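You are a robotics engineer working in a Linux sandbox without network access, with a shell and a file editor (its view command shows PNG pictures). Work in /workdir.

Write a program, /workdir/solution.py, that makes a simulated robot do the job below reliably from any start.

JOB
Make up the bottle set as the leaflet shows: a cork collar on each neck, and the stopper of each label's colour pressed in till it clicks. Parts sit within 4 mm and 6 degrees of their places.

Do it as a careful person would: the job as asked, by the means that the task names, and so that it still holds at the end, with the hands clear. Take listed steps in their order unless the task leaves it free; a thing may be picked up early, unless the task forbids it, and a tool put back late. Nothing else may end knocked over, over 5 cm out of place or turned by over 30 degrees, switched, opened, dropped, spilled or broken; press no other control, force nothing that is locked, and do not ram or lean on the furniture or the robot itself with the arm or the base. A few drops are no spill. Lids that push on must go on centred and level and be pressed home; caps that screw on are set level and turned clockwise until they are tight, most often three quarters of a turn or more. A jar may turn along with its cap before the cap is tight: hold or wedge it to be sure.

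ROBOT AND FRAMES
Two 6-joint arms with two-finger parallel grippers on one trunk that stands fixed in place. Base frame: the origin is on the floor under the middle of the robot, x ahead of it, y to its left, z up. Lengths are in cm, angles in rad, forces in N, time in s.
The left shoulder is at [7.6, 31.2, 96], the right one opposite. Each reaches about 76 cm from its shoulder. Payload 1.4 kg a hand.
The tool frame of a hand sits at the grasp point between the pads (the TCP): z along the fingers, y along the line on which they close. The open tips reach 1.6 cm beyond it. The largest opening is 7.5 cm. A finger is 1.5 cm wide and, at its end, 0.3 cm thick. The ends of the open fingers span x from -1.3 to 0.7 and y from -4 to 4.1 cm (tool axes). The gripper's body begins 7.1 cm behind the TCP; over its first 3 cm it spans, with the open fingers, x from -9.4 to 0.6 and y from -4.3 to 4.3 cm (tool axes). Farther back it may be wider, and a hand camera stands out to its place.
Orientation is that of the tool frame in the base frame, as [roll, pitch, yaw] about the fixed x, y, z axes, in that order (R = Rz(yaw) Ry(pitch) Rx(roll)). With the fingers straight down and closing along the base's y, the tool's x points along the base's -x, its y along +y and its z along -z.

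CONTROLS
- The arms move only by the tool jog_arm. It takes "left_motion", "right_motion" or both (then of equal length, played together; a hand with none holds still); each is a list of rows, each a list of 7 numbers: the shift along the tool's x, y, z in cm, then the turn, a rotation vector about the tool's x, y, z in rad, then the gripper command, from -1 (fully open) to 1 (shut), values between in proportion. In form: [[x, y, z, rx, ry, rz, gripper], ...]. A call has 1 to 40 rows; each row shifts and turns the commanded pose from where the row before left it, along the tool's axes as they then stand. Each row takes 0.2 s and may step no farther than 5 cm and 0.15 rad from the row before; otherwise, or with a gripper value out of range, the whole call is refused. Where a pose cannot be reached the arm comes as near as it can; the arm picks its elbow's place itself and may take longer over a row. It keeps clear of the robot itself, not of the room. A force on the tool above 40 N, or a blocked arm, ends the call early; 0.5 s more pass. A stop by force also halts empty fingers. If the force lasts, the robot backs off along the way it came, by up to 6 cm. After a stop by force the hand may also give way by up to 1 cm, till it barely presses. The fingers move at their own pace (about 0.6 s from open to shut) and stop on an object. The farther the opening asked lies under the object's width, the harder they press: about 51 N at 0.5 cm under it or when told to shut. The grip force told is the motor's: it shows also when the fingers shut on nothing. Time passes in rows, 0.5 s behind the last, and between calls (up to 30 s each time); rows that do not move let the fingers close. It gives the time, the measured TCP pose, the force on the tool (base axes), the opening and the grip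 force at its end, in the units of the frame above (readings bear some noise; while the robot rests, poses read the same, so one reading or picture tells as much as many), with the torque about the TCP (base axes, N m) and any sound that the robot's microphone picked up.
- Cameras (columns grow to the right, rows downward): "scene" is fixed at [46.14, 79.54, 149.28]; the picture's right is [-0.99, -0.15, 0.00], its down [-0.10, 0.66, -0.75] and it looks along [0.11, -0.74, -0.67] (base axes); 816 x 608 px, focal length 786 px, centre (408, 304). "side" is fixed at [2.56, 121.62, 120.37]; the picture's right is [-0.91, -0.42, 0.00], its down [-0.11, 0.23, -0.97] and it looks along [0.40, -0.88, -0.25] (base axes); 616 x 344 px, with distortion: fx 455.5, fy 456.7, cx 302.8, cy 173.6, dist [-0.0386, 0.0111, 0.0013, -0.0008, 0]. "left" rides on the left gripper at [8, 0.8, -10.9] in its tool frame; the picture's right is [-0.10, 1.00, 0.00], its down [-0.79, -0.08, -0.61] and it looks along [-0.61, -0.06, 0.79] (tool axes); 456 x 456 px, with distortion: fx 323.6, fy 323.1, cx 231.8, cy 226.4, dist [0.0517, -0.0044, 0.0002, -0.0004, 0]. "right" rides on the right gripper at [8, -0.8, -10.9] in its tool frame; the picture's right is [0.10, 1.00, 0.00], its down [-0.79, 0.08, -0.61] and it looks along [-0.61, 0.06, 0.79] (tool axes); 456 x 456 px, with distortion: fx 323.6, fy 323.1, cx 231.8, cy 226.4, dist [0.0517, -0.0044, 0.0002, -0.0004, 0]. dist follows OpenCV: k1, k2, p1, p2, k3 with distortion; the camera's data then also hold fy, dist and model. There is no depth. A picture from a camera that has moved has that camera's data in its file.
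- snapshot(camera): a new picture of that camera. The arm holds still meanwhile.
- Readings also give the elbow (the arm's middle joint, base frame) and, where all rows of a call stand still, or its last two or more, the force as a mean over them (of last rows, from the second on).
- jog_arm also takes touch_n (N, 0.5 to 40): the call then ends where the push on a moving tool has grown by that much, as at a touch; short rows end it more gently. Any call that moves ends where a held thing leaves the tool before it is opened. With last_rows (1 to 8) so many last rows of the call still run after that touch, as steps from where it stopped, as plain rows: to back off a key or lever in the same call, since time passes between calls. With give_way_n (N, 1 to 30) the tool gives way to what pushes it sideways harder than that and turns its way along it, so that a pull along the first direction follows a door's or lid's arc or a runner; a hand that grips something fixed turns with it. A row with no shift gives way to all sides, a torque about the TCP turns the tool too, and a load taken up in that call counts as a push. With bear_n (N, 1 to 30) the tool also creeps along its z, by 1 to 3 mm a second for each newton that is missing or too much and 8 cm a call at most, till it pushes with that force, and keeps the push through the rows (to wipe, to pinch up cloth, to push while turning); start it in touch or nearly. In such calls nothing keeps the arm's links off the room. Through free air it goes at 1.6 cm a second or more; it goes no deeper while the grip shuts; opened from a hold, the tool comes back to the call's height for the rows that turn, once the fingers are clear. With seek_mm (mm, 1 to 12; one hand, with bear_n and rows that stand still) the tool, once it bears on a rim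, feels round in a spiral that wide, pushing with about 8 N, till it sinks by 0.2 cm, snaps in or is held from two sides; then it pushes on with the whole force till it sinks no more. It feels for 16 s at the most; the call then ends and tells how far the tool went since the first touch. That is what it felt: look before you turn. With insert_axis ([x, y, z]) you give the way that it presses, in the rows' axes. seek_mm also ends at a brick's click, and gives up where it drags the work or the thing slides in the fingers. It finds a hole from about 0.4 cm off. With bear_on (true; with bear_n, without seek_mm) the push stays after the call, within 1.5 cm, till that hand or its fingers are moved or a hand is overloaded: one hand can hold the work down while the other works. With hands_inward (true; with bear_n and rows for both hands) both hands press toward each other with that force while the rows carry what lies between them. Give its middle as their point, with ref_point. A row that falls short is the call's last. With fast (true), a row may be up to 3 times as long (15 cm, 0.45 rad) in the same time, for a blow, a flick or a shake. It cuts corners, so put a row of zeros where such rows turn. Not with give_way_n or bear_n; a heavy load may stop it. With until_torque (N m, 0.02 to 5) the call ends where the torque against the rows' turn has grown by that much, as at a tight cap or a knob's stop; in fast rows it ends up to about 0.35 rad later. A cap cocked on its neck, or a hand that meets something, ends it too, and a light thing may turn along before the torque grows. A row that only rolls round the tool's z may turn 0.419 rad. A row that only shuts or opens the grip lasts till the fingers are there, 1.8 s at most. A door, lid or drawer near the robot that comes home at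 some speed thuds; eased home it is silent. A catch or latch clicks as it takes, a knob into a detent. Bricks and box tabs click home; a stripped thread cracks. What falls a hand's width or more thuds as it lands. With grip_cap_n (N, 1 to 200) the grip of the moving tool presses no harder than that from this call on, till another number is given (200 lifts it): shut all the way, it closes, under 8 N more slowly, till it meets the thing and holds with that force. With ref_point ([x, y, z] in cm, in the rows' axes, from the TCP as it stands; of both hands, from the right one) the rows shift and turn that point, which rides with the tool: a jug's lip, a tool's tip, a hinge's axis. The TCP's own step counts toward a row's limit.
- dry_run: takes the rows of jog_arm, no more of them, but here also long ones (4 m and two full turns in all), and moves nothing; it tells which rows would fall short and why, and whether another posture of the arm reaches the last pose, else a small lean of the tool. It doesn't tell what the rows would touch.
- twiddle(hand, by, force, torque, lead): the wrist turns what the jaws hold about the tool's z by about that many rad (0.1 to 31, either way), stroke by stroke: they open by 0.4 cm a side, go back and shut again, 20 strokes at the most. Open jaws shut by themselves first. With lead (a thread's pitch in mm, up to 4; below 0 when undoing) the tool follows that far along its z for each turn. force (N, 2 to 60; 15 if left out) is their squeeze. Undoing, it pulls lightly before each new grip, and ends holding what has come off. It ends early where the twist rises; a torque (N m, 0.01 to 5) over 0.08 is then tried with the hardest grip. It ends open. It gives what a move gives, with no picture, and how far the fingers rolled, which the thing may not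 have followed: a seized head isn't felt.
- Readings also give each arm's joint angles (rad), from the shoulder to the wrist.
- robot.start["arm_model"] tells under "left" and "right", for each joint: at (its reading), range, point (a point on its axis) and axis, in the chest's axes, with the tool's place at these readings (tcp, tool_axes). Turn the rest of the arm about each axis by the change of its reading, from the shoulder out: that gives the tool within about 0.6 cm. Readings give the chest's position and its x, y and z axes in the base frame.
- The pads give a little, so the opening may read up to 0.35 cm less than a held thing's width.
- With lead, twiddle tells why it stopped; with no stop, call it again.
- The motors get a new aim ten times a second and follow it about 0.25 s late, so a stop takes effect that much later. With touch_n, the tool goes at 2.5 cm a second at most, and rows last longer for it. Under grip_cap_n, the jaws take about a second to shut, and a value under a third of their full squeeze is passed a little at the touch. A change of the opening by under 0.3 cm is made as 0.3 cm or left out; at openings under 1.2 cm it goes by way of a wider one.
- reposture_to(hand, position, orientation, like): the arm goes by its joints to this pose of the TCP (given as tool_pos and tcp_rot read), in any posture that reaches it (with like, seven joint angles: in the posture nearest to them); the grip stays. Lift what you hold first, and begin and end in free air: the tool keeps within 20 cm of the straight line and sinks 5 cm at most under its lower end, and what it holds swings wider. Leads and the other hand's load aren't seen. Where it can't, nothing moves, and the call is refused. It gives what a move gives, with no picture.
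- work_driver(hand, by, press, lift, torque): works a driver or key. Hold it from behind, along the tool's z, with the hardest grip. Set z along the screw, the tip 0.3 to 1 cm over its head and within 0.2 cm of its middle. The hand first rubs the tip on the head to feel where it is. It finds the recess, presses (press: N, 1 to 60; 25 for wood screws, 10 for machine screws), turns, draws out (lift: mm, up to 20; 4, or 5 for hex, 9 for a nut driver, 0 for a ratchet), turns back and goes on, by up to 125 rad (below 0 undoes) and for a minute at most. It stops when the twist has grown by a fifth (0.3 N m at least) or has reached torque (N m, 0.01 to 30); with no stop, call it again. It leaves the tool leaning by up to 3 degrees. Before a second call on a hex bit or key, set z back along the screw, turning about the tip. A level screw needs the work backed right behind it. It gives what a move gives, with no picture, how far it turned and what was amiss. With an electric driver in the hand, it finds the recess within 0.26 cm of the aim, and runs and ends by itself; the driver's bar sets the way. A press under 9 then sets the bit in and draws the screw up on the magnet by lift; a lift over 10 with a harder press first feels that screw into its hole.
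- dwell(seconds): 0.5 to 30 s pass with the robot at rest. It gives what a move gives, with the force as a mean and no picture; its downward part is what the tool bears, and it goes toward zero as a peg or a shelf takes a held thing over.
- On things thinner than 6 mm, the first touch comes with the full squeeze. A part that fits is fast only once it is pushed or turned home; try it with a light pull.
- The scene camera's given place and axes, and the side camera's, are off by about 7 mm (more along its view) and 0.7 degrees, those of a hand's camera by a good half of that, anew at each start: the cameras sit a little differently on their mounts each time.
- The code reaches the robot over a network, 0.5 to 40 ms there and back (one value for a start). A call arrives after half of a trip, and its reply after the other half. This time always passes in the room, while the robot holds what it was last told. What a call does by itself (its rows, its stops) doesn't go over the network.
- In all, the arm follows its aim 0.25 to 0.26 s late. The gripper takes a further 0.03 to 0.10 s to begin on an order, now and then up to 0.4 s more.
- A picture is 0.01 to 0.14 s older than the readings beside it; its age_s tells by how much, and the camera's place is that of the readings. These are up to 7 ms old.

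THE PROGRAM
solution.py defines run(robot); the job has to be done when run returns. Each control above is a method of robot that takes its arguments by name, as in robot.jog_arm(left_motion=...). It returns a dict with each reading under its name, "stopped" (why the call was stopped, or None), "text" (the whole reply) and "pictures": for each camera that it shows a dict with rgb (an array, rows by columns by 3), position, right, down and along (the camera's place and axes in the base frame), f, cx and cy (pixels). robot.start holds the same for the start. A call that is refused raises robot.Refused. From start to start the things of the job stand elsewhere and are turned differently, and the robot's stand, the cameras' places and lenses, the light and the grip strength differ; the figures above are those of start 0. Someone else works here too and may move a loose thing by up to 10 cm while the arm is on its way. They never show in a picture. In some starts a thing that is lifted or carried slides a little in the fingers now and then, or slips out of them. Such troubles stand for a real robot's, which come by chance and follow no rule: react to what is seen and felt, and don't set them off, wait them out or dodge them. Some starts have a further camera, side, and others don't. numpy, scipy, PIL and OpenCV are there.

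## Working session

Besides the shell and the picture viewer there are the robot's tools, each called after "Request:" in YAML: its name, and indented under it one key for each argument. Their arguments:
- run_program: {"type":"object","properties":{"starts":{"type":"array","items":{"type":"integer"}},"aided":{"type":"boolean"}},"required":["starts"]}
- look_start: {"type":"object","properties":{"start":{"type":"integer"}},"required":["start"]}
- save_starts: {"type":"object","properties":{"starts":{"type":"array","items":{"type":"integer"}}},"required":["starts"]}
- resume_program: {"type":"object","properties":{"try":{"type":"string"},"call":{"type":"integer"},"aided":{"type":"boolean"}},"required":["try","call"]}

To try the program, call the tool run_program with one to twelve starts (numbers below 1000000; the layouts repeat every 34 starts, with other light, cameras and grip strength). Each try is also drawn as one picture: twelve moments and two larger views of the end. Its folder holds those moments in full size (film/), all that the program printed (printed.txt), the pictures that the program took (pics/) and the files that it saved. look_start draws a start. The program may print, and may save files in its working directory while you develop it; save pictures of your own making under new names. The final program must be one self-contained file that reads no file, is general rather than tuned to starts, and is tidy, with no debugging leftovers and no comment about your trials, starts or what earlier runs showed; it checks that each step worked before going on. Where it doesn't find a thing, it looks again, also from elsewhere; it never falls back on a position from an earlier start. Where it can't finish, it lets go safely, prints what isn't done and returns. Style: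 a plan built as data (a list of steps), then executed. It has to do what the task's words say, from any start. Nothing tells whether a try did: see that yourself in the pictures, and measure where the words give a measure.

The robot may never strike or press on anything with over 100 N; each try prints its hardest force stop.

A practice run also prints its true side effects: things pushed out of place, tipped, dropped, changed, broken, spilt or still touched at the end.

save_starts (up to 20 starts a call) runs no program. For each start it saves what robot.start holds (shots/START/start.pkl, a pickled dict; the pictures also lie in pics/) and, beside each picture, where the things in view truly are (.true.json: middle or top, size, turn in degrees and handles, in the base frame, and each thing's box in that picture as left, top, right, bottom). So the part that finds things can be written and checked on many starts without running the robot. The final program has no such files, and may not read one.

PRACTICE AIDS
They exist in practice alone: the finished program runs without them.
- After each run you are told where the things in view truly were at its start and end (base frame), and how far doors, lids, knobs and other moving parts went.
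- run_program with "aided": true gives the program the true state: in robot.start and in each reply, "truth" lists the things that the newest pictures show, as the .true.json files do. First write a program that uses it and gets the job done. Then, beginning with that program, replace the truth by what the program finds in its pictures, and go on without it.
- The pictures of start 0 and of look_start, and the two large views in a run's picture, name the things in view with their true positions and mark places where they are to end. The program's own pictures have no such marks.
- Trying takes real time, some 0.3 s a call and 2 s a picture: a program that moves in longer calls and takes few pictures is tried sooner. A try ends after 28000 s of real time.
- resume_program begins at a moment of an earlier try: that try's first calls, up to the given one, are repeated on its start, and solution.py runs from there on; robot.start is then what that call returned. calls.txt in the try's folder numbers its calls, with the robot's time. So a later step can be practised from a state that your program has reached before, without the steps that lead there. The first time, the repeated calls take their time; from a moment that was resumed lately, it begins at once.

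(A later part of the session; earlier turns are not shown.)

```bash
cd /workdir && cat src/6_arm.py src/7_planning.py exp/e1.py
```

```text
# ------------------------------------------------------------------ arms

class Arm:
    """One arm with its hand and camera. Goals are true poses; the joints' friction is fed forward."""
    FRICTION = np.array([0.006, 0.015, 0.014, 0.018, 0.012, 0.011])
    LENS_AXES = np.array([[-0.0975, -0.787, -0.609], [0.995, -0.077, -0.060], [0.0, -0.612, 0.791]])

    def __init__(self, robot, belief, name):
        self.robot, self.name, self.side = robot, name, SIDES[name]
        self.linkage = Linkage(belief, self.side)
        mirror = np.array([[self.side, 1, 1], [1, self.side, self.side], [1, 1, 1]])
        mount = pose((8.0, 0.78 * self.side, -10.9), Rotation.from_matrix(self.LENS_AXES * mirror).as_matrix())
        self.camera = Frame(belief, self.linkage, mount, (0.27, 0.25, 0.36, 0.005, 0.005, 0.005))
        self.hand = Thing(belief, gripper(FULL_OPENING), name)
        self.hand.parent = self.linkage
        self.reply, self.opening, self.load = robot.start, FULL_OPENING, None
        self.command = self.read_joints()
        self.lead = np.outer((-1, 0, 1), self.FRICTION)
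        self.direction, self.synced = np.zeros(6, int), False
        self.take(robot.start)

    def read_joints(self):
        rotation = Rotation.from_euler("xyz", self.reply[f"{self.name}_tcp_rot"]).as_matrix()
        joints = backward(self.side, pose(self.reply[f"{self.name}_tool_pos"], rotation))
        return np.delete(self.reply[f"{self.name}_joint angles"], 2) if joints is None else joints

    def take(self, reply):
        self.reply = reply
        self.joints, self.width = self.read_joints(), reply[f"{self.name}_gripper_width"]
        self.linkage.observe(self.joints, np.tanh((self.command - self.joints) / 0.004))
        self.hand.shape = gripper(self.width)

    def pose(self):
        return self.linkage.pose()

    def rows(self, commands):
        tools = [forward(self.side, joints)[0] for joints in [self.command, *commands]]
        steps = [inverse(a) @ b for a, b in itertools.pairwise(tools)]
        grip = 1 - 2 * self.opening / FULL_OPENING
        return [[*step[:3, 3].tolist(), *turn_vector(step[:3, :3]).tolist(), grip] for step in steps]

    def play(self, commands, **options):
        """Runs through joint commands, a row each; tells whether they all ran."""
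        for first in range(0, len(commands), 40):
            part = commands[first:first + 40]
            self.reply = self.robot.jog_arm(**{f"{self.name}_motion": self.rows(part)}, **options)
            whole = not self.reply["stopped"] and "out of reach" not in self.reply["text"]
            self.command = part[-1] if whole and "bear_n" not in options else self.read_joints()
            self.synced &= self.command is part[-1]
            self.take(self.reply)
            if not whole:
                return False
        return True

    def sync(self):
        """Pins the robot's commanded pose down again after a call that left it unknown."""
        if self.synced:
            return
        tool = forward(self.side, self.joints)[0]
        try:
            reply = self.robot.reposture_to(hand=self.name, position=tool[:3, 3].tolist(),
                                            orientation=Rotation.from_matrix(tool[:3, :3]).as_euler("xyz").tolist())
        except self.robot.Refused:
            return
        self.command, self.synced = self.joints, not reply["stopped"]
        self.take(reply)

    def stride(self, start, end):
        """The share of a full row that a joint step takes."""
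        step = inverse(forward(self.side, start)[0]) @ forward(self.side, end)[0]
        return max(length(step[:3, 3]) / 4.5, length(turn_vector(step[:3, :3])) / 0.13, np.abs(end - start).max() / 0.15)

    def follow(self, route, pace=0.8, **options):
        """Moves through joint readings, easing in and out; tells whether it got through."""
        route = np.array([self.joints, *route])
        marks = np.cumsum([0] + [self.stride(a, b) + 1e-6 for a, b in itertools.pairwise(route)])
        count = int(marks[-1] / pace) + 2
        speeds = np.minimum(np.minimum(np.arange(count), np.arange(count)[::-1]) * 0.35 + 0.35, 1)
        places = np.cumsum(speeds) / speeds.sum() * marks[-1]
        stops = np.array([np.interp(places, marks, column) for column in route.T]).T
        commands, anchor, start, synced = [self.command], self.joints.copy(), self.joints, self.synced
        for stop in stops:
            moving = np.abs(stop - anchor) > 0.0008
            self.direction[moving], anchor[moving] = np.sign(stop - anchor)[moving], stop[moving]
            goal = np.where(moving, stop + self.lead[self.direction + 1, range(6)], commands[-1])
            goal = goal.clip(JOINT_LOW + 0.005, JOINT_HIGH - 0.005)
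            commands += list(np.linspace(commands[-1], goal, int(self.stride(commands[-1], goal)) + 2)[1:])
        through = self.play(commands[1:] + commands[-1:], **options)
        if through and synced and not options:
            learned = np.flatnonzero((np.abs(self.joints - start) > 0.01) & (np.abs(self.joints - route[-1]) < 0.012))
            self.lead[self.direction[learned] + 1, learned] += 0.3 * (route[-1] - self.joints)[learned]
        return through

    def straight(self, start, end):
        """Joint readings along the straight way between two poses; None if it leaves the arm's reach."""
        shift, twist = end[:3, 3] - start[:3, 3], turn_vector(end[:3, :3] @ start[:3, :3].T)
        shares = np.linspace(0, 1, int(max(length(shift) / 2, length(twist) / 0.1)) + 2)
        route = [self.linkage.solve(pose(start[:3, 3] + k * shift, turn(k * twist) @ start[:3, :3]), self.direction)
                 for k in shares]
        return None if any(joints is None or joint_margin(joints) < 0.01 for joints in route) else route[1:]

    def glide(self, *goals, pace=0.6, **options):
        """Moves in straight lines through poses."""
        legs = [self.straight(a, b) for a, b in itertools.pairwise([self.pose(), *goals])]
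        if any(leg is None for leg in legs):
            raise Setback(f"the {self.name} arm cannot reach there")
        return self.follow([joints for leg in legs for joints in leg], pace, **options)

    def nudge(self, point, goal):
        """Brings a point that rides with the tool over a goal by the wrist alone, which is the finest way."""
        slopes = twists_at(point, self.linkage.joint_motions())[:2, 3:]
        step = slopes.T @ np.linalg.solve(slopes @ slopes.T + 4 * np.eye(2), (goal - point)[:2])
        return self.follow([self.joints + np.r_[0, 0, 0, step.clip(-0.03, 0.03)]])

    def set_opening(self, opening, **options):
        self.opening = min(opening, FULL_OPENING)
        self.play([self.command] * 3, **options)


# ------------------------------------------------------------------ planning

CEILING = TABLE_HEIGHT + 16.0
PITCHES = np.radians(np.arange(-45, 56, 5))
HEADINGS = np.radians(np.arange(-180, 180, 12))
PINCH = np.array([0.0, 0.0, 0.9])
GRIP_HEIGHT = {"bottle": 5.4, "collar": 0.95, "stopper": 2.8}


def grip(shape, heading, pitch):
    """The tool's pose in the frame of a round part that it holds."""
    rotation = tool_rotation(heading, pitch)
    return pose(Z * GRIP_HEIGHT[shape.name] - rotation @ PINCH, rotation)


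def hand_balls(opening):
    """Centres and radii of balls that stand for the hand, in the tool's frame."""
    balls = []
    for z, sign in itertools.product((1.4, 0.4, -0.6, -1.6, -3, -4.4, -5.8, -7.1), (1, -1)):
        back, thick = np.interp(-z, (-1.6, 0, 7.1), (-0.5, -1.9, -8)), np.interp(-z, (-1.4, 1.3, 7.1), (0.3, 0.7, 3.1))
        balls += [(x, sign * (opening / 2 + y), z, 0) for x in (0.7, back / 2, back) for y in (0, thick)]
    balls += [(x, y, -8.3, 1.5) for x in (-8, -5.6, -3.2, -0.8) for y in (-3.2, 0, 3.2)]
    balls += [(-4.4, 0, z, 3) for z in (-12, -15, -18)] + [(-9.5, 0, -19.5, 4)]
    balls += [(x, 0, -12.5, 1.1) for x in (0, 2, 4, 6)] + [(8.85, y, -12, 1.7) for y in (-0.8, 0.8)]
    return np.array(balls)


def part_balls(shape, hold):
    """The same for a part whose pose in the tool's frame is hold."""
    points = np.vstack([ring(solid.radius + 0.05, z, count=10)[0] for solid in shape.solids
                        for z in np.linspace(solid.low, solid.high, 2 + int((solid.high - solid.low) / 3))])
    return np.c_[carry(hold, points), np.zeros(len(points))]


@dataclass
class Visit:
    """A way for a hand down to its work: from the perch to the lifted pose, then straight down."""
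    arm: Arm
    heading: float
    pitch: float
    work: np.ndarray
    cost: float
    lifted: np.ndarray = None
    perch: np.ndarray = None


class Planner:
    """Rates ways of taking and placing one part among the things as they are believed to stand."""

    def __init__(self, arms, obstacles, part, play):
        self.arms, self.part, self.opening = arms, part, min(2 * part.shape.radius + play, FULL_OPENING)
        self.obstacles = [(thing, inverse(thing.pose()), thing.position()) for thing in obstacles if thing is not part]

    def clearance(self, centres, radii, skip=()):
        least = np.inf
        for thing, back, position in self.obstacles:
            near = length(centres[:, :2] - position[:2]) - radii < thing.shape.radius + 3 + 9 * (abs(back[2, 2]) < 0.9)
            if thing not in skip and near.any():
                least = min(least, (thing.shape.distance(carry(back, centres[near])) - radii[near]).min())
        return least

    def sweep(self, balls, start, end, skip=()):
        """The least clearance of balls on a straight way."""
        shift = end[:3, 3] - start[:3, 3]
        centres = carry(start, balls[:, :3]) + np.linspace(0, 1, int(length(shift) / 1.2) + 2)[:, None, None] * shift
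        return self.clearance(centres.reshape(-1, 3), np.tile(balls[:, 3], len(centres)), skip)

    @staticmethod
    def posture_cost(joints):
        if joints is None or joint_margin(joints) < 0.06 or joints[2] < 0.5 or abs(joints[0]) > 1.9:
            return np.inf
        return (max(0, 0.2 - joint_margin(joints)) * 8 + max(0, 0.9 - joints[2]) * 4
                + 0.5 * (joints[4] - np.pi / 2) ** 2 + 0.1 * joints[5] ** 2)

    def complete(self, visit, target, hold, rise, skip):
        """Adds the best way out, and the cost of tight gaps and of a blocked view; false if there is none."""
        hand, work = hand_balls(self.opening), visit.work
        heights = carry(work, hand[:, :3])[:, 2] - hand[:, 3] - TABLE_HEIGHT
        if heights.min() < -0.1 or heights[hand[:, 2] < -3].min() < 0.8:
            return False
        visit.lifted = shifted(work, Z * rise)
        points = forward(visit.arm.side, visit.arm.linkage.solve(work))[1]
        gap = min(self.sweep(hand, work, visit.lifted), self.clearance(np.linspace(points[2], points[4], 8), np.full(8, 4.0)))
        if gap < 0.3:
            return False
        balls = np.vstack([hand, part_balls(self.part.shape, hold)])
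        climb = max(CEILING - (carry(visit.lifted, balls[:, :3])[:, 2] - balls[:, 3]).min(), 3.0)
        ways = []
        for lean in (1.0, 0.5, 0.0):
            way = Z * (1 - lean) - work[:3, 2] * lean
            perch = shifted(visit.lifted, way * climb / max(way[2], 0.4))
            posture = max(self.posture_cost(visit.arm.linkage.solve(place)) for place in (visit.lifted, perch))
            if way[2] > 0.4 and np.isfinite(posture):
                tight = min(gap, self.sweep(hand, visit.lifted, perch),
                            self.sweep(balls[len(hand):], visit.lifted, perch, skip) + 0.3)
                eyes = [carry(place, (8, 0, -10.9)) for place in (visit.lifted, perch)]
                blocked = np.mean([any(thing.shape.hides(carry(back, target), carry(back, eye), 0.4).any()
                                       for thing, back, _ in self.obstacles if thing not in skip) for eye in eyes])
                if tight >= 0.3:
                    ways.append((0.3 * posture + 1.5 * max(0, 1.8 - tight) ** 2 + 1.5 * blocked + 0.3 * (1 - lean), perch))
                    if tight > 1.8 and not blocked:
                        break
        if ways:
            extra, visit.perch = min(ways, key=lambda way: way[0])
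            visit.cost += extra
        return bool(ways)

    def visits(self, arm, place, pitch, rise, skip=(), hold=None):
        """Workable visits, best first, for the part at a place; hold is its pose in the hand if it is held."""
        shape, options, good = self.part.shape, [], []
        hold = inverse(grip(shape, 0, pitch)) if hold is None else hold
        for heading in HEADINGS:
            work = place @ pose(rotation=turn(Z * heading)) @ inverse(hold)
            if work[2, 2] < -0.45 and abs(work[2, 1]) < 0.25:
                options.append(Visit(arm, heading, pitch, work, self.posture_cost(arm.linkage.solve(work)) + 4 * abs(work[2, 1])))
        for visit in sorted(options, key=lambda option: option.cost):
            if visit.cost > min([50.0] + [other.cost - 0.15 for other in good]):
                break
            if self.complete(visit, carry(place, [Z * shape.height / 2]), hold, rise, skip):
                good.append(visit)
        return sorted(good, key=lambda visit: visit.cost)

    def transfer(self, start, goal, rise, skip=(), bound=np.inf):
        """The cheapest cost and pair of visits that take the part from start to goal in one grip."""
        best = bound, None, None
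        for pitch, arm in itertools.product(sorted(PITCHES, key=pitch_cost), self.arms):
            base = pitch_cost(pitch)
            placing = self.visits(arm, goal, pitch, rise, skip) if base < best[0] else []
            taking = self.visits(arm, start, pitch, 1.0) if placing and base + placing[0].cost < best[0] else []
            if taking and base + placing[0].cost + taking[0].cost < best[0]:
                best = base + placing[0].cost + taking[0].cost, taking[0], placing[0]
        return best


def pitch_cost(pitch):
    return 5 * (pitch - 0.25) ** 2


import pickle
np.set_printoptions(precision=2,suppress=True,linewidth=170)
LOG=[]
def shape_of(n): return STAND if 'stand' in n else HOLDER if 'holder' in n else BOTTLE if 'l bottle' in n else COLLAR if 'collar' in n else STOPPER if 'l stopper' in n else LEAFLET
def true_pose(t): return pose(t['centre'][:2]+[74],turn(Z*np.radians(t['yaw']+(90 if 'holder' in t['name'] else 0))))@pose((0,-9.65*(t['name']=='leaflet'),0))
def extra(r): return [l for l in r['text'].split('\n') if not l.startswith(('left_','right_','chest','t:','left joints','right joints','truth'))]
def overlay(pic,traces,sc=2):
    im=cv2.resize(pic.rgb,None,fx=sc,fy=sc,interpolation=cv2.INTER_CUBIC)[...,::-1].copy()
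    for t in traces:
        for u,o,s in zip(t.pixels,t.offsets,t.sharpness): cv2.circle(im,tuple(((u+.5)*sc-.5).round().astype(int)),1,(0,255,0) if s>.4 and abs(o)<1 else (0,0,255),-1)
        cv2.putText(im,'%.2f'%t.support,tuple((t.pixels.mean(0)*sc).astype(int)),0,.45,(255,0,255),1)
    return im
class Job:
    def __init__(s,robot):
        s.robot=robot;s.belief=b=Belief();s.arms=[Arm(robot,b,n) for n in SIDES];s.things=[];s.n=0
        for t in robot.start['truth']:
            th=Thing(b,shape_of(t['name']),t['name'].split()[0]);th.tname=t['name'];th.attach(None,true_pose(t),[.05,.05,0,0,0,.01*(th.shape in(STAND,HOLDER))]);s.things.append(th)
        s.trunk=Thing(b,TRUNK)
        for a in s.arms: track(Picture(robot.start['pictures'][a.name],a.camera),[a.hand],[])
    def look(s,arm,tag=''):
        r=s.robot.snapshot(camera=arm.name);s.truth=r.get('truth',[]);p=Picture(r['pictures'][arm.name],arm.camera);before=arm.pose()
        bl=s.things+[arm.hand,s.trunk];tr=track(p,[t for t in s.things if t is not arm.load and t.shape is not LEAFLET],bl)
        if arm.load: tr.update(track(p,[arm.load],bl))
        s.n+=1;cv2.imwrite('o%03d_%s.jpg'%(s.n,tag),overlay(p,tr.values(),1.5))
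        LOG.append(dict(n=s.n,tag=tag,pic=r['pictures'][arm.name],cam=arm.camera.pose(),tool=arm.pose(),width=arm.width,things=[(t.shape.name,t.colour,t.pose(),t is arm.load) for t in s.things],truth=s.truth))
        print('  look',s.n,tag,'jump',(arm.pose()-before)[:3,3]*10,('hold %.2f %s %s'%(tr[arm.load].support,s.belief.mean[arm.load.block][:3]*10,np.degrees(s.belief.mean[arm.load.block][3:]))) if arm.load in tr else '')
        return tr
    def tr(s,th):
        c=[t for t in s.truth if t['name']==th.tname]
        if c: t=min(c,key=lambda t:length(np.array(t['centre'])-th.position()));return t['centre'],t['tilt'],t['foot_top_z'],'est',carry(th.pose(),Z*th.shape.height/2)
    def perch(s,arm,r,a,z,pitch): a=np.radians(a)*arm.side;return pose(arm_root(arm.side)*[1,1,0]+[r*np.cos(a),r*np.sin(a),z],tool_rotation(a,np.radians(pitch)))
    def travel(s,arm,goal):
        arm.sync();route=[];balls=hand_balls(arm.opening)
        if arm.load: balls=np.vstack([balls,part_balls(arm.load.shape,arm.load.local())])
        for q in np.linspace(arm.joints,arm.linkage.solve(goal),10)[1:]:
            T=arm.linkage.mounting()@forward(arm.side,q+arm.linkage.errors(arm.linkage.factors))[0]
            low=(carry(T,balls[:,:3])[:,2]-balls[:,3]).min();q[1]-=max(0,CEILING-1-low)/length(T[:2,3]-arm_root(arm.side)[:2]);route.append(q)
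        if not arm.follow(route): print('TRAVEL',extra(arm.reply))
    def park(s,arm): s.travel(arm,s.perch(arm,17,40,104,10))
    def err(s,arm,goal): d=arm.pose();return (d-goal)[:3,3]*10,np.degrees(turn_vector(d[:3,:3]@goal[:3,:3].T))
    def move(s,part,parent,seat,entry,force):
        print(part.name,'t',max(a.reply['t'] for a in s.arms))
        P=Planner(s.arms,s.things+[s.trunk],part,2.2);goal=lambda:parent.pose()@pose(seat)
        c,a,b=P.transfer(part.pose(),goal(),entry-seat[2]+.5,(parent,))
        if not a: print('no plan');return
        arm=a.arm
        if s.last not in(None,arm): s.park(s.last)
        s.last=arm;arm.opening=P.opening;print('  plan',arm.name,np.degrees([a.pitch,a.heading,b.heading]),c)
        s.travel(arm,a.perch);s.look(arm,'perch')
        work=lambda:part.pose()@grip(part.shape,a.heading,a.pitch)
        arm.glide(shifted(work(),Z*1.0),shifted(work(),Z*.3));print('  at',*s.err(arm,shifted(work(),Z*.3)));s.look(arm,'pregrasp')
        arm.glide(work());print('  at',*s.err(arm,work()))
        arm.set_opening(0);print('  shut',arm.width,arm.reply[arm.name+'_grasp_force'],*s.err(arm,work()),extra(arm.reply))
        h=inverse(arm.pose())@part.pose();h[1,3]=0;part.attach(arm.linkage,h,[.1,.05,.08,.015,.02,0]);arm.load=part
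        arm.glide(shifted(arm.pose(),Z*1.),a.perch);s.look(arm,'lifted');print('  w',arm.width,s.tr(part),extra(arm.reply))
        s.travel(arm,b.perch);s.look(arm,'carry')
        at=lambda z:parent.pose()@pose((seat[0],seat[1],z),parent.pose()[:3,:3].T@goal0[:3,:3]@turn(Z*b.heading))@inverse(part.local()@pose(rotation=turn(Z*a.heading)))
        goal0=goal()
        arm.glide(at(entry+1.2),at(entry+.4));s.look(arm,'hover')
        rel=lambda:(inverse(parent.pose())@part.pose())
        def show(tag): r=rel();print('  ',tag,'off',(r[:3,3]-[seat[0],0,entry])*10,'tilt',np.degrees(r[:2,2]),'F',arm.reply[arm.name+'_contact_force'],'t',arm.reply['t'])
        show('hover')
        for k in range(3):
            g=carry(parent.pose(),(seat[0],0,entry))
            if length((part.position()-g)[:2])<.05: break
            arm.nudge(part.position(),g);show('nudge')
        s.look(arm,'aligned');show('aligned');print('  ',s.tr(part),s.tr(parent))
        arm.play([arm.command]*10,bear_n=force,seek_mm=3,insert_axis=(-arm.pose()[2,:3]).tolist());show('seek');print('  ',extra(arm.reply))
        s.belief.loosen(s.stand.block,[.1,.1,0,0,0,.01]);s.belief.loosen(part.block,[.1,.02,.1,.01,.03,0]);s.look(arm,'in');show('in');print('  ',s.tr(part),s.tr(parent))
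        z=rel()[2,3];arm.set_opening(P.opening);print('  open',extra(arm.reply));arm.load=None
        part.attach(parent,pose((seat[0],0,z)),[.06,.06,.2,.02,.02,0])
        arm.glide(b.lifted,b.perch);s.look(arm,'done');print('  final',part.local()[:3,3],np.degrees(part.local()[:2,2]),s.tr(part))
def run(robot):
    J=Job(robot);J.last=None;T=J.things;st=J.stand=[t for t in T if t.shape is STAND][0]
    try:
        for a in J.arms: J.park(a)
        for a in J.arms:
            for h in(15,-35): J.travel(a,J.perch(a,22,h,106,20));J.look(a,'survey')
            J.park(a)
        B=[[t for t in T if t.shape is BOTTLE and t.colour==c][0] for c in('green','brown','blue','clear')]
        S=[[t for t in T if t.shape is STOPPER and t.colour==c][0] for c in('red','black','white','yellow')];C=[t for t in T if t.shape is COLLAR]
        ks=sorted(range(4),key=lambda k:-length(carry(st.pose(),(HOLES[k],0,0))-arm_root(1)))[1::2]
        for k in ks: J.move(B[k],st,(HOLES[k],0,1.2),3,8)
        for k in ks: J.move(C[k],B[k],(0,0,8),11.2,8)
        for k in ks: J.move(S[k],B[k],(0,0,9.3),11.2,28)
    finally: pickle.dump(LOG,open('log.pkl','wb'))
```

View /workdir/start0/pics/000_scene.png

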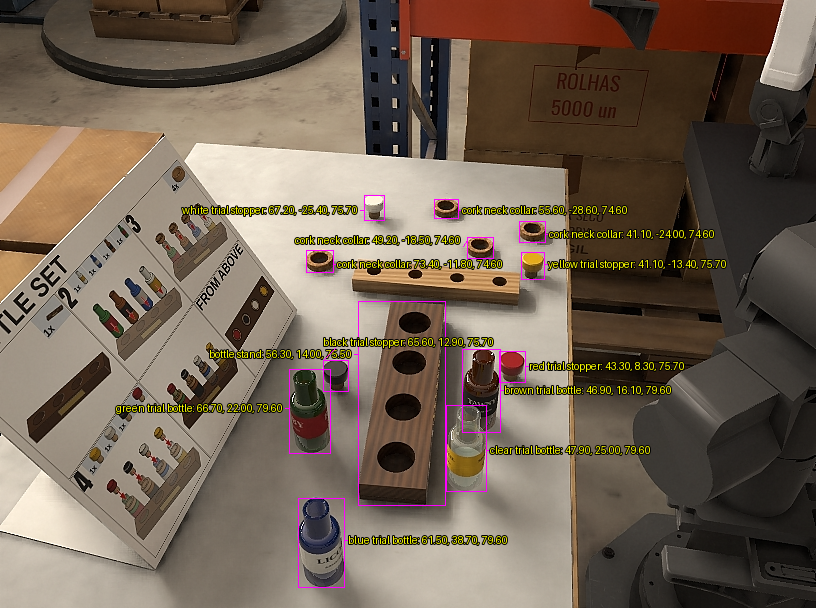

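```bash
cd /workdir && cat tmp/core.py tmp/t3.py tmp/t4.py; cat runs/009_start26/printed.txt | cut -c1-330 | head -150
```

```text
import glob,pickle,sys,time
for f in sorted(glob.glob('/workdir/src/[0-9]_*.py')): exec(compile(open(f).read(),f,'exec'))
np.set_printoptions(precision=3,suppress=True,linewidth=170)
allt=pickle.load(open('/workdir/tmp/allt.pkl','rb'))
def overlay(pic,traces,sc=2):
    im=cv2.resize(pic.rgb,None,fx=sc,fy=sc,interpolation=cv2.INTER_CUBIC)[...,::-1].copy()
    for t in traces:
        for u,o,s in zip(t.pixels,t.offsets,t.sharpness): cv2.circle(im,tuple(((u+.5)*sc-.5).round().astype(int)),1,(0,255,0) if s>.4 and abs(o)<1 else (0,0,255),-1)
        cv2.putText(im,'%.2f'%t.support,tuple((t.pixels.mean(0)*sc).astype(int)),0,.45,(255,0,255),1)
    return im
def tile(ims,n,out='/workdir/tmp/a.png'):
    h=max(i.shape[0] for i in ims);w=max(i.shape[1] for i in ims)
    ims=[np.pad(i,((0,h-i.shape[0]),(0,w-i.shape[1]),(0,0))) for i in ims]
    while len(ims)%n: ims.append(ims[0]*0)
    cv2.imwrite(out,np.vstack([np.hstack(ims[k:k+n]) for k in range(0,len(ims),n)]))
def shape_of(n): return STAND if 'stand' in n else HOLDER if 'holder' in n else BOTTLE if 'l bottle' in n else COLLAR if 'collar' in n else STOPPER if 'l stopper' in n else None
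def true_pose(t): return pose(t['centre'][:2]+[74],turn(Z*np.radians(t['yaw']+(90 if 'holder' in t['name'] else 0))))
from core import *
from scipy.optimize import least_squares
def scenepic(i):
    s=pickle.load(open(f'/workdir/shots/{i}/start.pkl','rb'));d=s['pictures']['scene'];b=Belief();u,_,v=np.linalg.svd(np.c_[d['right'],d['down'],d['along']])
    c=Frame(b,None,pose(d['position'],u@v),[.7]*3+[.01]*3);p=Picture(d,c);T=[]
    for t in allt[i]:
        if shape_of(t['name']) and not t['tilt']: th=Thing(b,shape_of(t['name']));th.attach(None,true_pose(t),[.03,.03,0,0,0,.005]);T.append(th)
    track(p,T,T);return p
if __name__=='__main__':
  P={i:scenepic(i) for i in(4,16,23,30)};LF={i:true_pose([t for t in allt[i] if t['name']=='leaflet'][0]) for i in P}
  def tri(obs,f=lambda i,x,s:x*[1,s,1]):
    r=least_squares(lambda x:np.concatenate([P[i].project(f(i,x,s))-(np.array(u)/1.2-.5) for i,u,s in obs]),[10,10,20]);print(r.x,np.abs(r.fun).max())
  tri([(16,(836,377),1),(30,(864,293),1),(30,(318,301),-1)])
  tri([(16,(829,414),1),(30,(854,324),1),(23,(810,435),1)])
  tri([(16,(909,283),1),(30,(821,215),1)])
  tri([(4,(91,355),1),(16,(21,383),1),(30,(201,605),1),(30,(699,568),-1),(23,(349,663),-1)],lambda i,x,s:carry(LF[i],x*[s,1,1]))
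  for i,u in((4,(313,101)),(16,(316,247)),(23,(187,277)),(30,(141,349)),(30,(848,346))):
    r=least_squares(lambda x:P[i].project(np.r_[x,74])-(np.array(u)/1.2-.5),[10,10]);print('table corner',i,r.x)
  print([(i,t['centre'][:2],t['yaw']) for i in range(34) for t in allt[i] if t['name']=='leaflet'])
  print(sorted((t['centre'][1],t['centre'][0],i) for i in range(34) for t in allt[i])[:5])
from core import *
class Fake:
    def __init__(s,i): s.start=pickle.load(open(f'/workdir/shots/{i}/start.pkl','rb'))
def world(i):
    b=Belief();rb=Fake(i);arms=[Arm(rb,b,n) for n in SIDES];T=[]
    for t in allt[i]:
        sh=shape_of(t['name']) or LEAFLET;th=Thing(b,sh,t['name'].split()[0]);P=true_pose(t)
        if sh is LEAFLET: P=P@pose((0,-9.65,0))
        th.attach(None,P,np.zeros(6));T.append(th)
    T.append(Thing(b,TRUNK));return arms,T
if __name__=='__main__':
  for i in map(int,sys.argv[1:]):
    arms,T=world(i);st=[t for t in T if t.shape is STAND][0];out=[];t0=time.time()
    B=[[t for t in T if t.shape is BOTTLE and t.colour==c][0] for c in('green','brown','blue','clear')]
    S=[[t for t in T if t.shape is STOPPER and t.colour==c][0] for c in('red','black','white','yellow')];C=[t for t in T if t.shape is COLLAR]
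    order=sorted(range(4),key=lambda k:-length(carry(st.pose(),(HOLES[k],0,0))-arm_root(1)))
    for parts,z,rise,par in((B,1.2,2.3,lambda k:st),(C,9.2,3.7,lambda k:B[k]),(S,10.5,2.4,lambda k:B[k])):
        for k in order:
            g=st.pose()@pose((HOLES[k],0,z));c,a,b=Planner(arms,T,parts[k],2.2).transfer(parts[k].pose(),g,rise,(par(k),))
            out.append('%s%+3d %4.1f'%(a.arm.name[0],round(np.degrees(a.pitch)),c) if a else '   ---   ');parts[k].attach(None,g,np.zeros(6))
    print('%2d'%i,'|'.join(out),'%.0fs'%(time.time()-t0),flush=True)
  look 1 survey jump [ 0.24  1.76 -4.77] 
  look 2 survey jump [-1.41  1.23  0.97] 
  look 3 survey jump [-1.57 -3.18 -3.74] 
  look 4 survey jump [ 1.44  1.18 -1.14] 
blue bottle t 25.6
  plan left [ 20. -72.  72.] 0.052678641071840344
  look 5 perch jump [ 0.32 -1.1   0.89] 
  at [-3.4  -1.31 -0.19] [0.2  0.5  0.05]
  look 6 pregrasp jump [-0.09 -0.23  0.94] 
  at [ 1.77 -0.26  3.09] [ 0.02 -0.37  0.19]
  shut 4.04 50.2 [2.08 0.07 3.08] [-0.1  -0.36 -0.02] []
  look 7 lifted jump [ 0.2   0.46 -0.2 ] hold 0.73 [ 0.72 -0.01 -1.18] [-0.08 -0.48  0.  ]
  w 4.04 ([53.7, 21.5, 94.0], 2, [88.3, 99.7], 'est', array([53.57, 21.45, 94.25])) []
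  look 8 carry jump [-0.22 -0.02 -0.17] hold 0.70 [ 0.76 -0.03 -1.45] [-0.04 -0.55  0.  ]
  look 9 hover jump [-0.33 -0.12  0.29] hold 0.75 [ 0.81 -0.   -1.53] [-0.06 -0.52  0.  ]
   hover off [ 0.27 -3.08  1.49] tilt [0.18 0.71] F [0.3, -1.9, 2.0] t 41.3
   nudge off [ 0.3 -1.8  1.4] tilt [0.17 0.4 ] F [-1.1, -0.1, 0.9] t 42.5
   nudge off [ 0.06 -0.6   0.85] tilt [0.15 0.05] F [1.1, -1.0, 1.9] t 43.7
   nudge off [ 0.05 -0.5   0.66] tilt [0.26 0.02] F [-0.6, -1.0, 0.4] t 44.8
  look 10 aligned jump [ 0.47 -0.24  0.23] hold 0.77 [ 0.86  0.   -1.56] [-0.07 -0.48  0.  ]
   aligned off [0.31 0.   0.91] tilt [ 0.24 -0.01] F [-0.6, -1.0, 0.4] t 44.8
   ([43.2, 16.1, 82.5], 1, [76.8, 88.1], 'est', array([42.99, 16.14, 82.69])) ([43.0, 20.0, 75.5], 0, [74.0, 77.0], 'est', array([43.  , 19.99, 75.5 ]))
   seek off [  0.29  -1.21 -20.8 ] tilt [0.64 0.78] F [-5.8, 1.6, 9.2] t 63.9
   ['the left tool went since the first touch: [0.04, -0.01, 0.01]']
  look 11 in jump [0.86 0.14 0.99] hold 0.78 [ 0.86  0.03 -2.74] [-0.03 -0.99  0.  ]
   in off [ -0.68  -1.12 -18.69] tilt [0.39 0.15] F [-5.8, 1.6, 9.2] t 63.9
   ([43.2, 16.1, 80.4], 2, [74.8, 86.1], 'est', array([42.96, 16.15, 80.73])) ([43.0, 20.0, 75.5], 0, [74.0, 77.0], 'est', array([43.05, 19.92, 75.5 ]))
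  open []
  look 12 done jump [0.67 0.51 0.04] 
  final [ 3.78 -0.02  0.93] [ 0.09 -0.23] ([43.1, 16.2, 80.4], 0, [74.8, 86.0], 'est', array([43.01, 16.15, 80.53]))
green bottle t 67.7
  plan left [ 15. -72.  96.] 0.0025256092907004527
  look 13 perch jump [ 0.27 -0.25 -0.01] 
  at [-0.46  0.27  0.09] [ 0.27 -0.12  0.27]
  look 14 pregrasp jump [ 0.63  0.23 -0.47] 
  at [ 0.16  0.98 -0.97] [ 0.21 -0.2   0.22]
  shut 4.04 49.7 [-0.06  1.38 -1.69] [-0.08 -0.14  0.05] []
  look 15 lifted jump [ 0.06 -0.08  0.1 ] hold 0.85 [ 0.69 -0.04 -1.8 ] [-0.01 -0.48  0.  ]
  w 4.04 ([28.4, 31.8, 95.4], 1, [89.8, 101.0], 'est', array([28.36, 31.8 , 95.55])) []
  look 16 carry jump [0.17 0.28 0.2 ] hold 0.85 [ 0.72 -0.04 -1.91] [-0.02 -0.52  0.  ]
  look 17 hover jump [ 0.1  -0.1  -0.33] hold 0.84 [ 0.74 -0.03 -1.98] [-0.02 -0.58  0.  ]
   hover off [ 1.9  -1.63  2.62] tilt [0.18 0.35] F [0.7, -1.2, 1.9] t 83.3
   nudge off [-2.3  -0.89  1.83] tilt [0.29 0.23] F [-1.1, -0.3, 2.4] t 84.5
   nudge off [-1.35 -1.35  1.42] tilt [0.19 0.26] F [-0.5, 0.5, 0.9] t 85.7
   nudge off [-0.1   0.58  1.53] tilt [-0.05 -0.17] F [1.5, 0.3, 1.4] t 86.8
  look 18 aligned jump [ 0.24 -0.08 -0.1 ] hold 0.83 [ 0.75 -0.03 -2.02] [-0.01 -0.61  0.  ]
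   aligned off [-0.04  0.89  1.46] tilt [-0.02 -0.22] F [1.5, 0.3, 1.4] t 86.8
   ([43.3, 31.4, 82.6], 0, [76.9, 88.2], 'est', array([43.12, 31.38, 82.75])) ([43.0, 20.0, 75.5], 0, [74.0, 77.0], 'est', array([43.06, 19.97, 75.5 ]))
   seek off [  1.93   0.09 -20.87] tilt [-0.37  0.09] F [-0.4, 0.6, 10.7] t 105.8
   ['the left tool went since the first touch: [0.04, 0.01, -0.01]']
  look 19 in jump [0.35 0.32 0.3 ] hold 0.89 [ 0.36  0.01 -2.93] [ 0.01 -1.5   0.  ]
   in off [  0.18  -0.1  -19.59] tilt [-0.22 -0.89] F [-0.4, 0.6, 10.7] t 105.8
   ([43.2, 31.4, 80.4], 1, [74.8, 86.0], 'est', array([43.03, 31.24, 80.64])) ([43.1, 20.0, 75.5], 0, [74.0, 77.0], 'est', array([43.05, 19.84, 75.5 ]))
  open []
  look 20 done jump [-0.07 -0.21 -0.26] 
  final [-11.39  -0.01   1.  ] [-0.05 -0.47] ([43.2, 31.4, 80.4], 0, [74.8, 86.0], 'est', array([43.09, 31.34, 80.6 ]))
cork collar t 109.6
  plan left [  15. -108.   72.] 0.46429031120815634
  look 21 perch jump [ 0.22 -0.69 -0.32] 
  at [-2.01  1.19  0.51] [-0.14 -0.11  0.05]
  look 22 pregrasp jump [ 0.36 -0.82 -0.13] 
  at [2.51 0.39 1.14] [-0.2  -0.31 -0.12]
  shut 3.88 50.0 [2.78 0.26 0.96] [-0.08 -0.33 -0.09] []
  look 23 lifted jump [ 0.15 -0.71 -0.18] hold 0.62 [-0.32 -0.04  0.14] [ 0.5  -1.47  0.  ]
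  w 3.88 ([29.8, 9.6, 90.4], 1, [89.7, 91.1], 'est', array([29.77,  9.6 , 90.44])) []
  look 24 carry jump [-0.13 -0.02  0.27] hold 0.68 [-0.34 -0.06  0.17] [ 0.3  -1.65  0.  ]
  look 25 hover jump [ 0.06 -0.06  0.52] hold 0.66 [-0.36 -0.06  0.15] [ 0.15 -1.64  0.  ]
   hover off [-0.68 -1.48  5.56] tilt [0.03 0.23] F [0.9, 0.0, 3.0] t 125.0
   nudge off [-0.79 -1.38  2.69] tilt [0.13 0.49] F [-1.5, 0.3, 2.1] t 126.2
   nudge off [-0.51 -1.22  2.77] tilt [0.13 0.49] F [-0.7, 0.7, 1.6] t 127.4
   nudge off [-0.13 -0.91  2.76] tilt [0.09 0.38] F [0.1, -0.2, 2.0] t 128.5
  look 26 aligned jump [0.22 0.24 0.23] hold 0.65 [-0.37 -0.06  0.15] [ 0.1  -1.63  0.  ]
   aligned off [-0.34 -0.63  2.91] tilt [0.14 0.34] F [0.1, -0.2, 2.0] t 128.5
   ([43.1, 16.2, 87.0], 2, [86.2, 87.7], 'est', array([43.06, 16.19, 86.98])) ([43.1, 16.2, 80.4], 0, [74.8, 86.0], 'est', array([43.11, 16.18, 80.44]))
   seek off [  2.72   3.33 -35.5 ] tilt [-0.27 -0.11] F [2.6, 0.5, 10.0] t 148.4
   ['the left tool went since the first touch: [0.04, -0.01, -0.01]']
  look 27 in jump [0.47 0.35 0.91] hold 0.15 [-0.37 -0.07  0.15] [ 0.1  -1.62  0.  ]
   in off [  1.43   3.25 -34.62] tilt [-0.26 -0.23] F [2.6, 0.5, 10.0] t 148.4
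   ([43.5, 16.0, 83.3], 1, [82.6, 84.0], 'est', array([43.49, 15.94, 83.23])) ([43.3, 16.1, 80.4], 1, [74.8, 86.1], 'est', array([43.16, 16.08, 80.44]))
  open []
  look 28 done jump [-0.19 -0.26 -0.52] 
  final [-0.04 -0.08  7.82] [ 0.06 -1.38] ([43.1, 16.2, 83.2], 0, [82.6, 83.9], 'est', array([43.04, 16.19, 83.33]))
cork collar t 151.6
  plan left [15. 48. 96.] 0.47047195205697195
  look 29 perch jump [-0.37 -0.1  -0.47] 
  at [-3.92  0.99  0.87] [0.48 0.04 0.05]
  look 30 pregrasp jump [-0.11  0.03 -0.14] 
  at [ 0.09 -1.18  0.62] [-0.06  0.02  0.19]
  shut 0.0 34.5 [ 0.88 -1.68  0.88] [-0.26 -0.07  0.  ] []
  look 31 lifted jump [-0.4  -0.07 -0.61] hold 0.02 [0. 0. 0.] [0. 0. 0.]
  w 0.0 ([39.3, -12.9, 74.6], 0, [74.0, 75.3], 'est', array([30.37, -9.79, 89.67])) []
  look 32 carry jump [ 0.07 -0.08 -0.1 ] hold 0.01 [0. 0. 0.] [0. 0. 0.]
  look 33 hover jump [ 0.05 -0.43 -0.06] hold 0.00 [0. 0. 0.] [0. 0. 0.]
   hover off [-0.25 -0.37  5.22] tilt [ 0.02 -0.07] F [0.2, -1.7, 2.2] t 168.8
  look 34 aligned jump [ 0.22 -0.03  0.04] hold 0.01 [0. 0. 0.] [0. 0. 0.]
   aligned off [-0.25 -0.11  5.35] tilt [ 0.01 -0.12] F [0.2, -1.7, 2.2] t 168.8
   ([43.1, 16.2, 83.2], 0, [82.6, 83.9], 'est', array([43.05, 31.36, 87.34])) ([43.2, 31.3, 80.4], 0, [74.8, 86.0], 'est', array([43.11, 31.32, 80.55]))
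   seek off [  0.6    1.67 -16.84] tilt [-0.21 -0.55] F [0.6, 1.2, 11.5] t 187.9
   ['the left tool went since the first touch: [0.04, 0.02, -0.01]']
  look 35 in jump [0.57 0.17 0.4 ] hold 0.00 [0. 0. 0.] [0. 0. 0.]
   in off [ -0.37   0.07 -16.45] tilt [-0.19 -0.84] F [0.6, 1.2, 11.5] t 187.9
   ([43.2, 16.2, 83.2], 0, [82.6, 83.9], 'est', array([43.3 , 31.29, 85.16])) ([43.4, 31.4, 80.5], 2, [74.8, 86.1], 'est', array([43.32, 31.25, 80.56]))
  open []
  look 36 done jump [0.53 0.66 0.18] 
  final [0.   0.   9.56] [0. 0.] ([43.0, 16.1, 83.2], 0, [82.6, 83.9], 'est', array([43.26, 31.19, 85.16]))
white stopper t 195.7
  plan left [  10. -120.   72.] 0.6472728288604135
  look 37 perch jump [-0.01  0.47 -0.43] 
  at [-5.45 20.23 70.27] [2.91 0.17 0.44]
  look 38 pregrasp jump [0. 0. 0.] 
  at [-5.8  19.45 72.84] [2.81 0.17 0.44]
  shut 0.0 0.0 [-5.7  19.15 72.84] [2.81 0.17 0.32] []
  look 39 lifted jump [-0.34 -0.17 -0.11] hold 0.26 [0. 0. 0.] [0. 0. 0.]
  w 0.0 ([24.3, -12.6, 75.7], 0, [74.0, 77.4], 'est', array([ 23.82, -11.5 ,  83.78])) []
  look 40 carry jump [-0.24 -0.21 -0.08] hold 0.23 [0. 0. 0.] [0. 0. 0.]
  look 41 hover jump [ 0.1   0.03 -0.03] hold 0.27 [0. 0. 0.] [0. 0. 0.]
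   hover off [1.48 4.98 9.13] tilt [-0.45 -1.33] F [3.2, -1.9, 0.6] t 213.9
   nudge off [0.32 2.36 9.1 ] tilt [-0.3  -0.87] F [3.7, -1.6, 0.2] t 215.2
   nudge off [-0.25 -1.85  8.62] tilt [-0.08 -0.23] F [0.9, -0.4, 0.4] t 216.4
   nudge off [-0.97 -1.21  8.86] tilt [-0.08 -0.24] F [2.6, -0.6, 1.2] t 217.5
  look 42 aligned jump [ 0.16 -0.22  0.05] hold 0.42 [-0.33 -0.05 -0.02] [ 0.57 -1.54  0.  ]
   aligned off [-0.48 -0.68  9.  ] tilt [-1.15 -1.59] F [2.6, -0.6, 1.2] t 217.5
   ([24.3, -12.6, 75.7], 0, [74.0, 77.4], 'est', array([42.96, 16.07, 88.65])) ([42.8, 9.7, 80.6], 8, [74.7, 86.6], 'est', array([43.07, 16.01, 80.45]))
   seek off [  4.02   7.74 -61.97] tilt [-1.57 -3.04] F [0.7, 0.8, 1.9] t 230.3
   []
  look 43 in jump [0.24 0.14 0.19] 
   in off [  3.34   7.74 -61.75] tilt [-1.58 -3.08] F [0.7, 0.8, 1.9] t 230.3
   ([24.3, -12.6, 75.7], 0, [74.0, 77.4], 'est', array([43.78, 15.65, 81.57])) ([42.8, 9.7, 80.6], 8, [74.7, 86.6], 'est', array([43.11, 15.95, 80.45]))
  open []
  look 44 done jump [0.32 0.07 0.07] 
  final [0.   0.   5.02] [0. 0.] ([24.3, -12.6, 75.7], 0, [74.0, 77.4], 'est', array([43.11, 15.95, 81.57]))
red stopper t 237.7
  plan left [  50. -144.   96.] 3.464734481886714
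  look 45 perch jump [ 0.17 -0.09  0.15] 
  at [ 18.51 -23.93  59.93] [-7.46 -6.12  0.34]
  look 46 pregrasp jump [0. 0. 0.] 
  at [ 18.41 -23.92  62.23] [-7.39 -6.02  0.14]
  shut 0.08 0.2 [ 18.41 -23.92  62.13] [-7.39 -6.02  0.14] []
  look 47 lifted jump [ 0.67 -0.01  0.52] hold 0.03 [0. 0. 0.] [0. 0. 0.]
  w 0.08 ([50.9, -33.4, 75.7], 0, [74.0, 77.4], 'est', array([33.39, -5.71, 85.57])) []
  look 48 carry jump [0. 0. 0.] hold 0.03 [0. 0. 0.] [0. 0. 0.]
  look 49 hover jump [0. 0. 0.] hold 0.02 [0. 0. 0.] [0. 0. 0.]
   hover off [  0.11 -12.35  -5.81] tilt [-0.02  2.7 ] F [-0.7, -1.1, 1.7] t 260.4
   nudge off [ -0.33 -12.    -6.72] tilt [0.04 2.72] F [-1.0, -1.4, 1.5] t 261.6
   nudge off [  0.04 -11.86  -6.72] tilt [-0.17  2.69] F [-1.0, -0.9, 1.4] t 262.7
   nudge off [  0.57 -12.04  -6.86] tilt [-0.38  2.67] F [-1.3, -1.9, 2.6] t 263.8
  look 50 aligned jump [0. 0. 0.] hold 0.03 [0. 0. 0.] [0. 0. 0.]
   aligned off [  0.57 -12.04  -6.86] tilt [-0.38  2.67] F [-1.3, -1.9, 2.6] t 263.8
   ([50.9, -33.4, 75.7], 0, [74.0, 77.4], 'est', array([42.14, 31.11, 87.16])) ([48.8, 31.9, 90.3], 37, [84.2, 96.3], 'est', array([43.29, 31.13, 80.55]))
   seek off [  0.55   5.44 -78.5 ] tilt [-0.52  0.54] F [-0.3, 0.9, 3.7] t 276.5
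```

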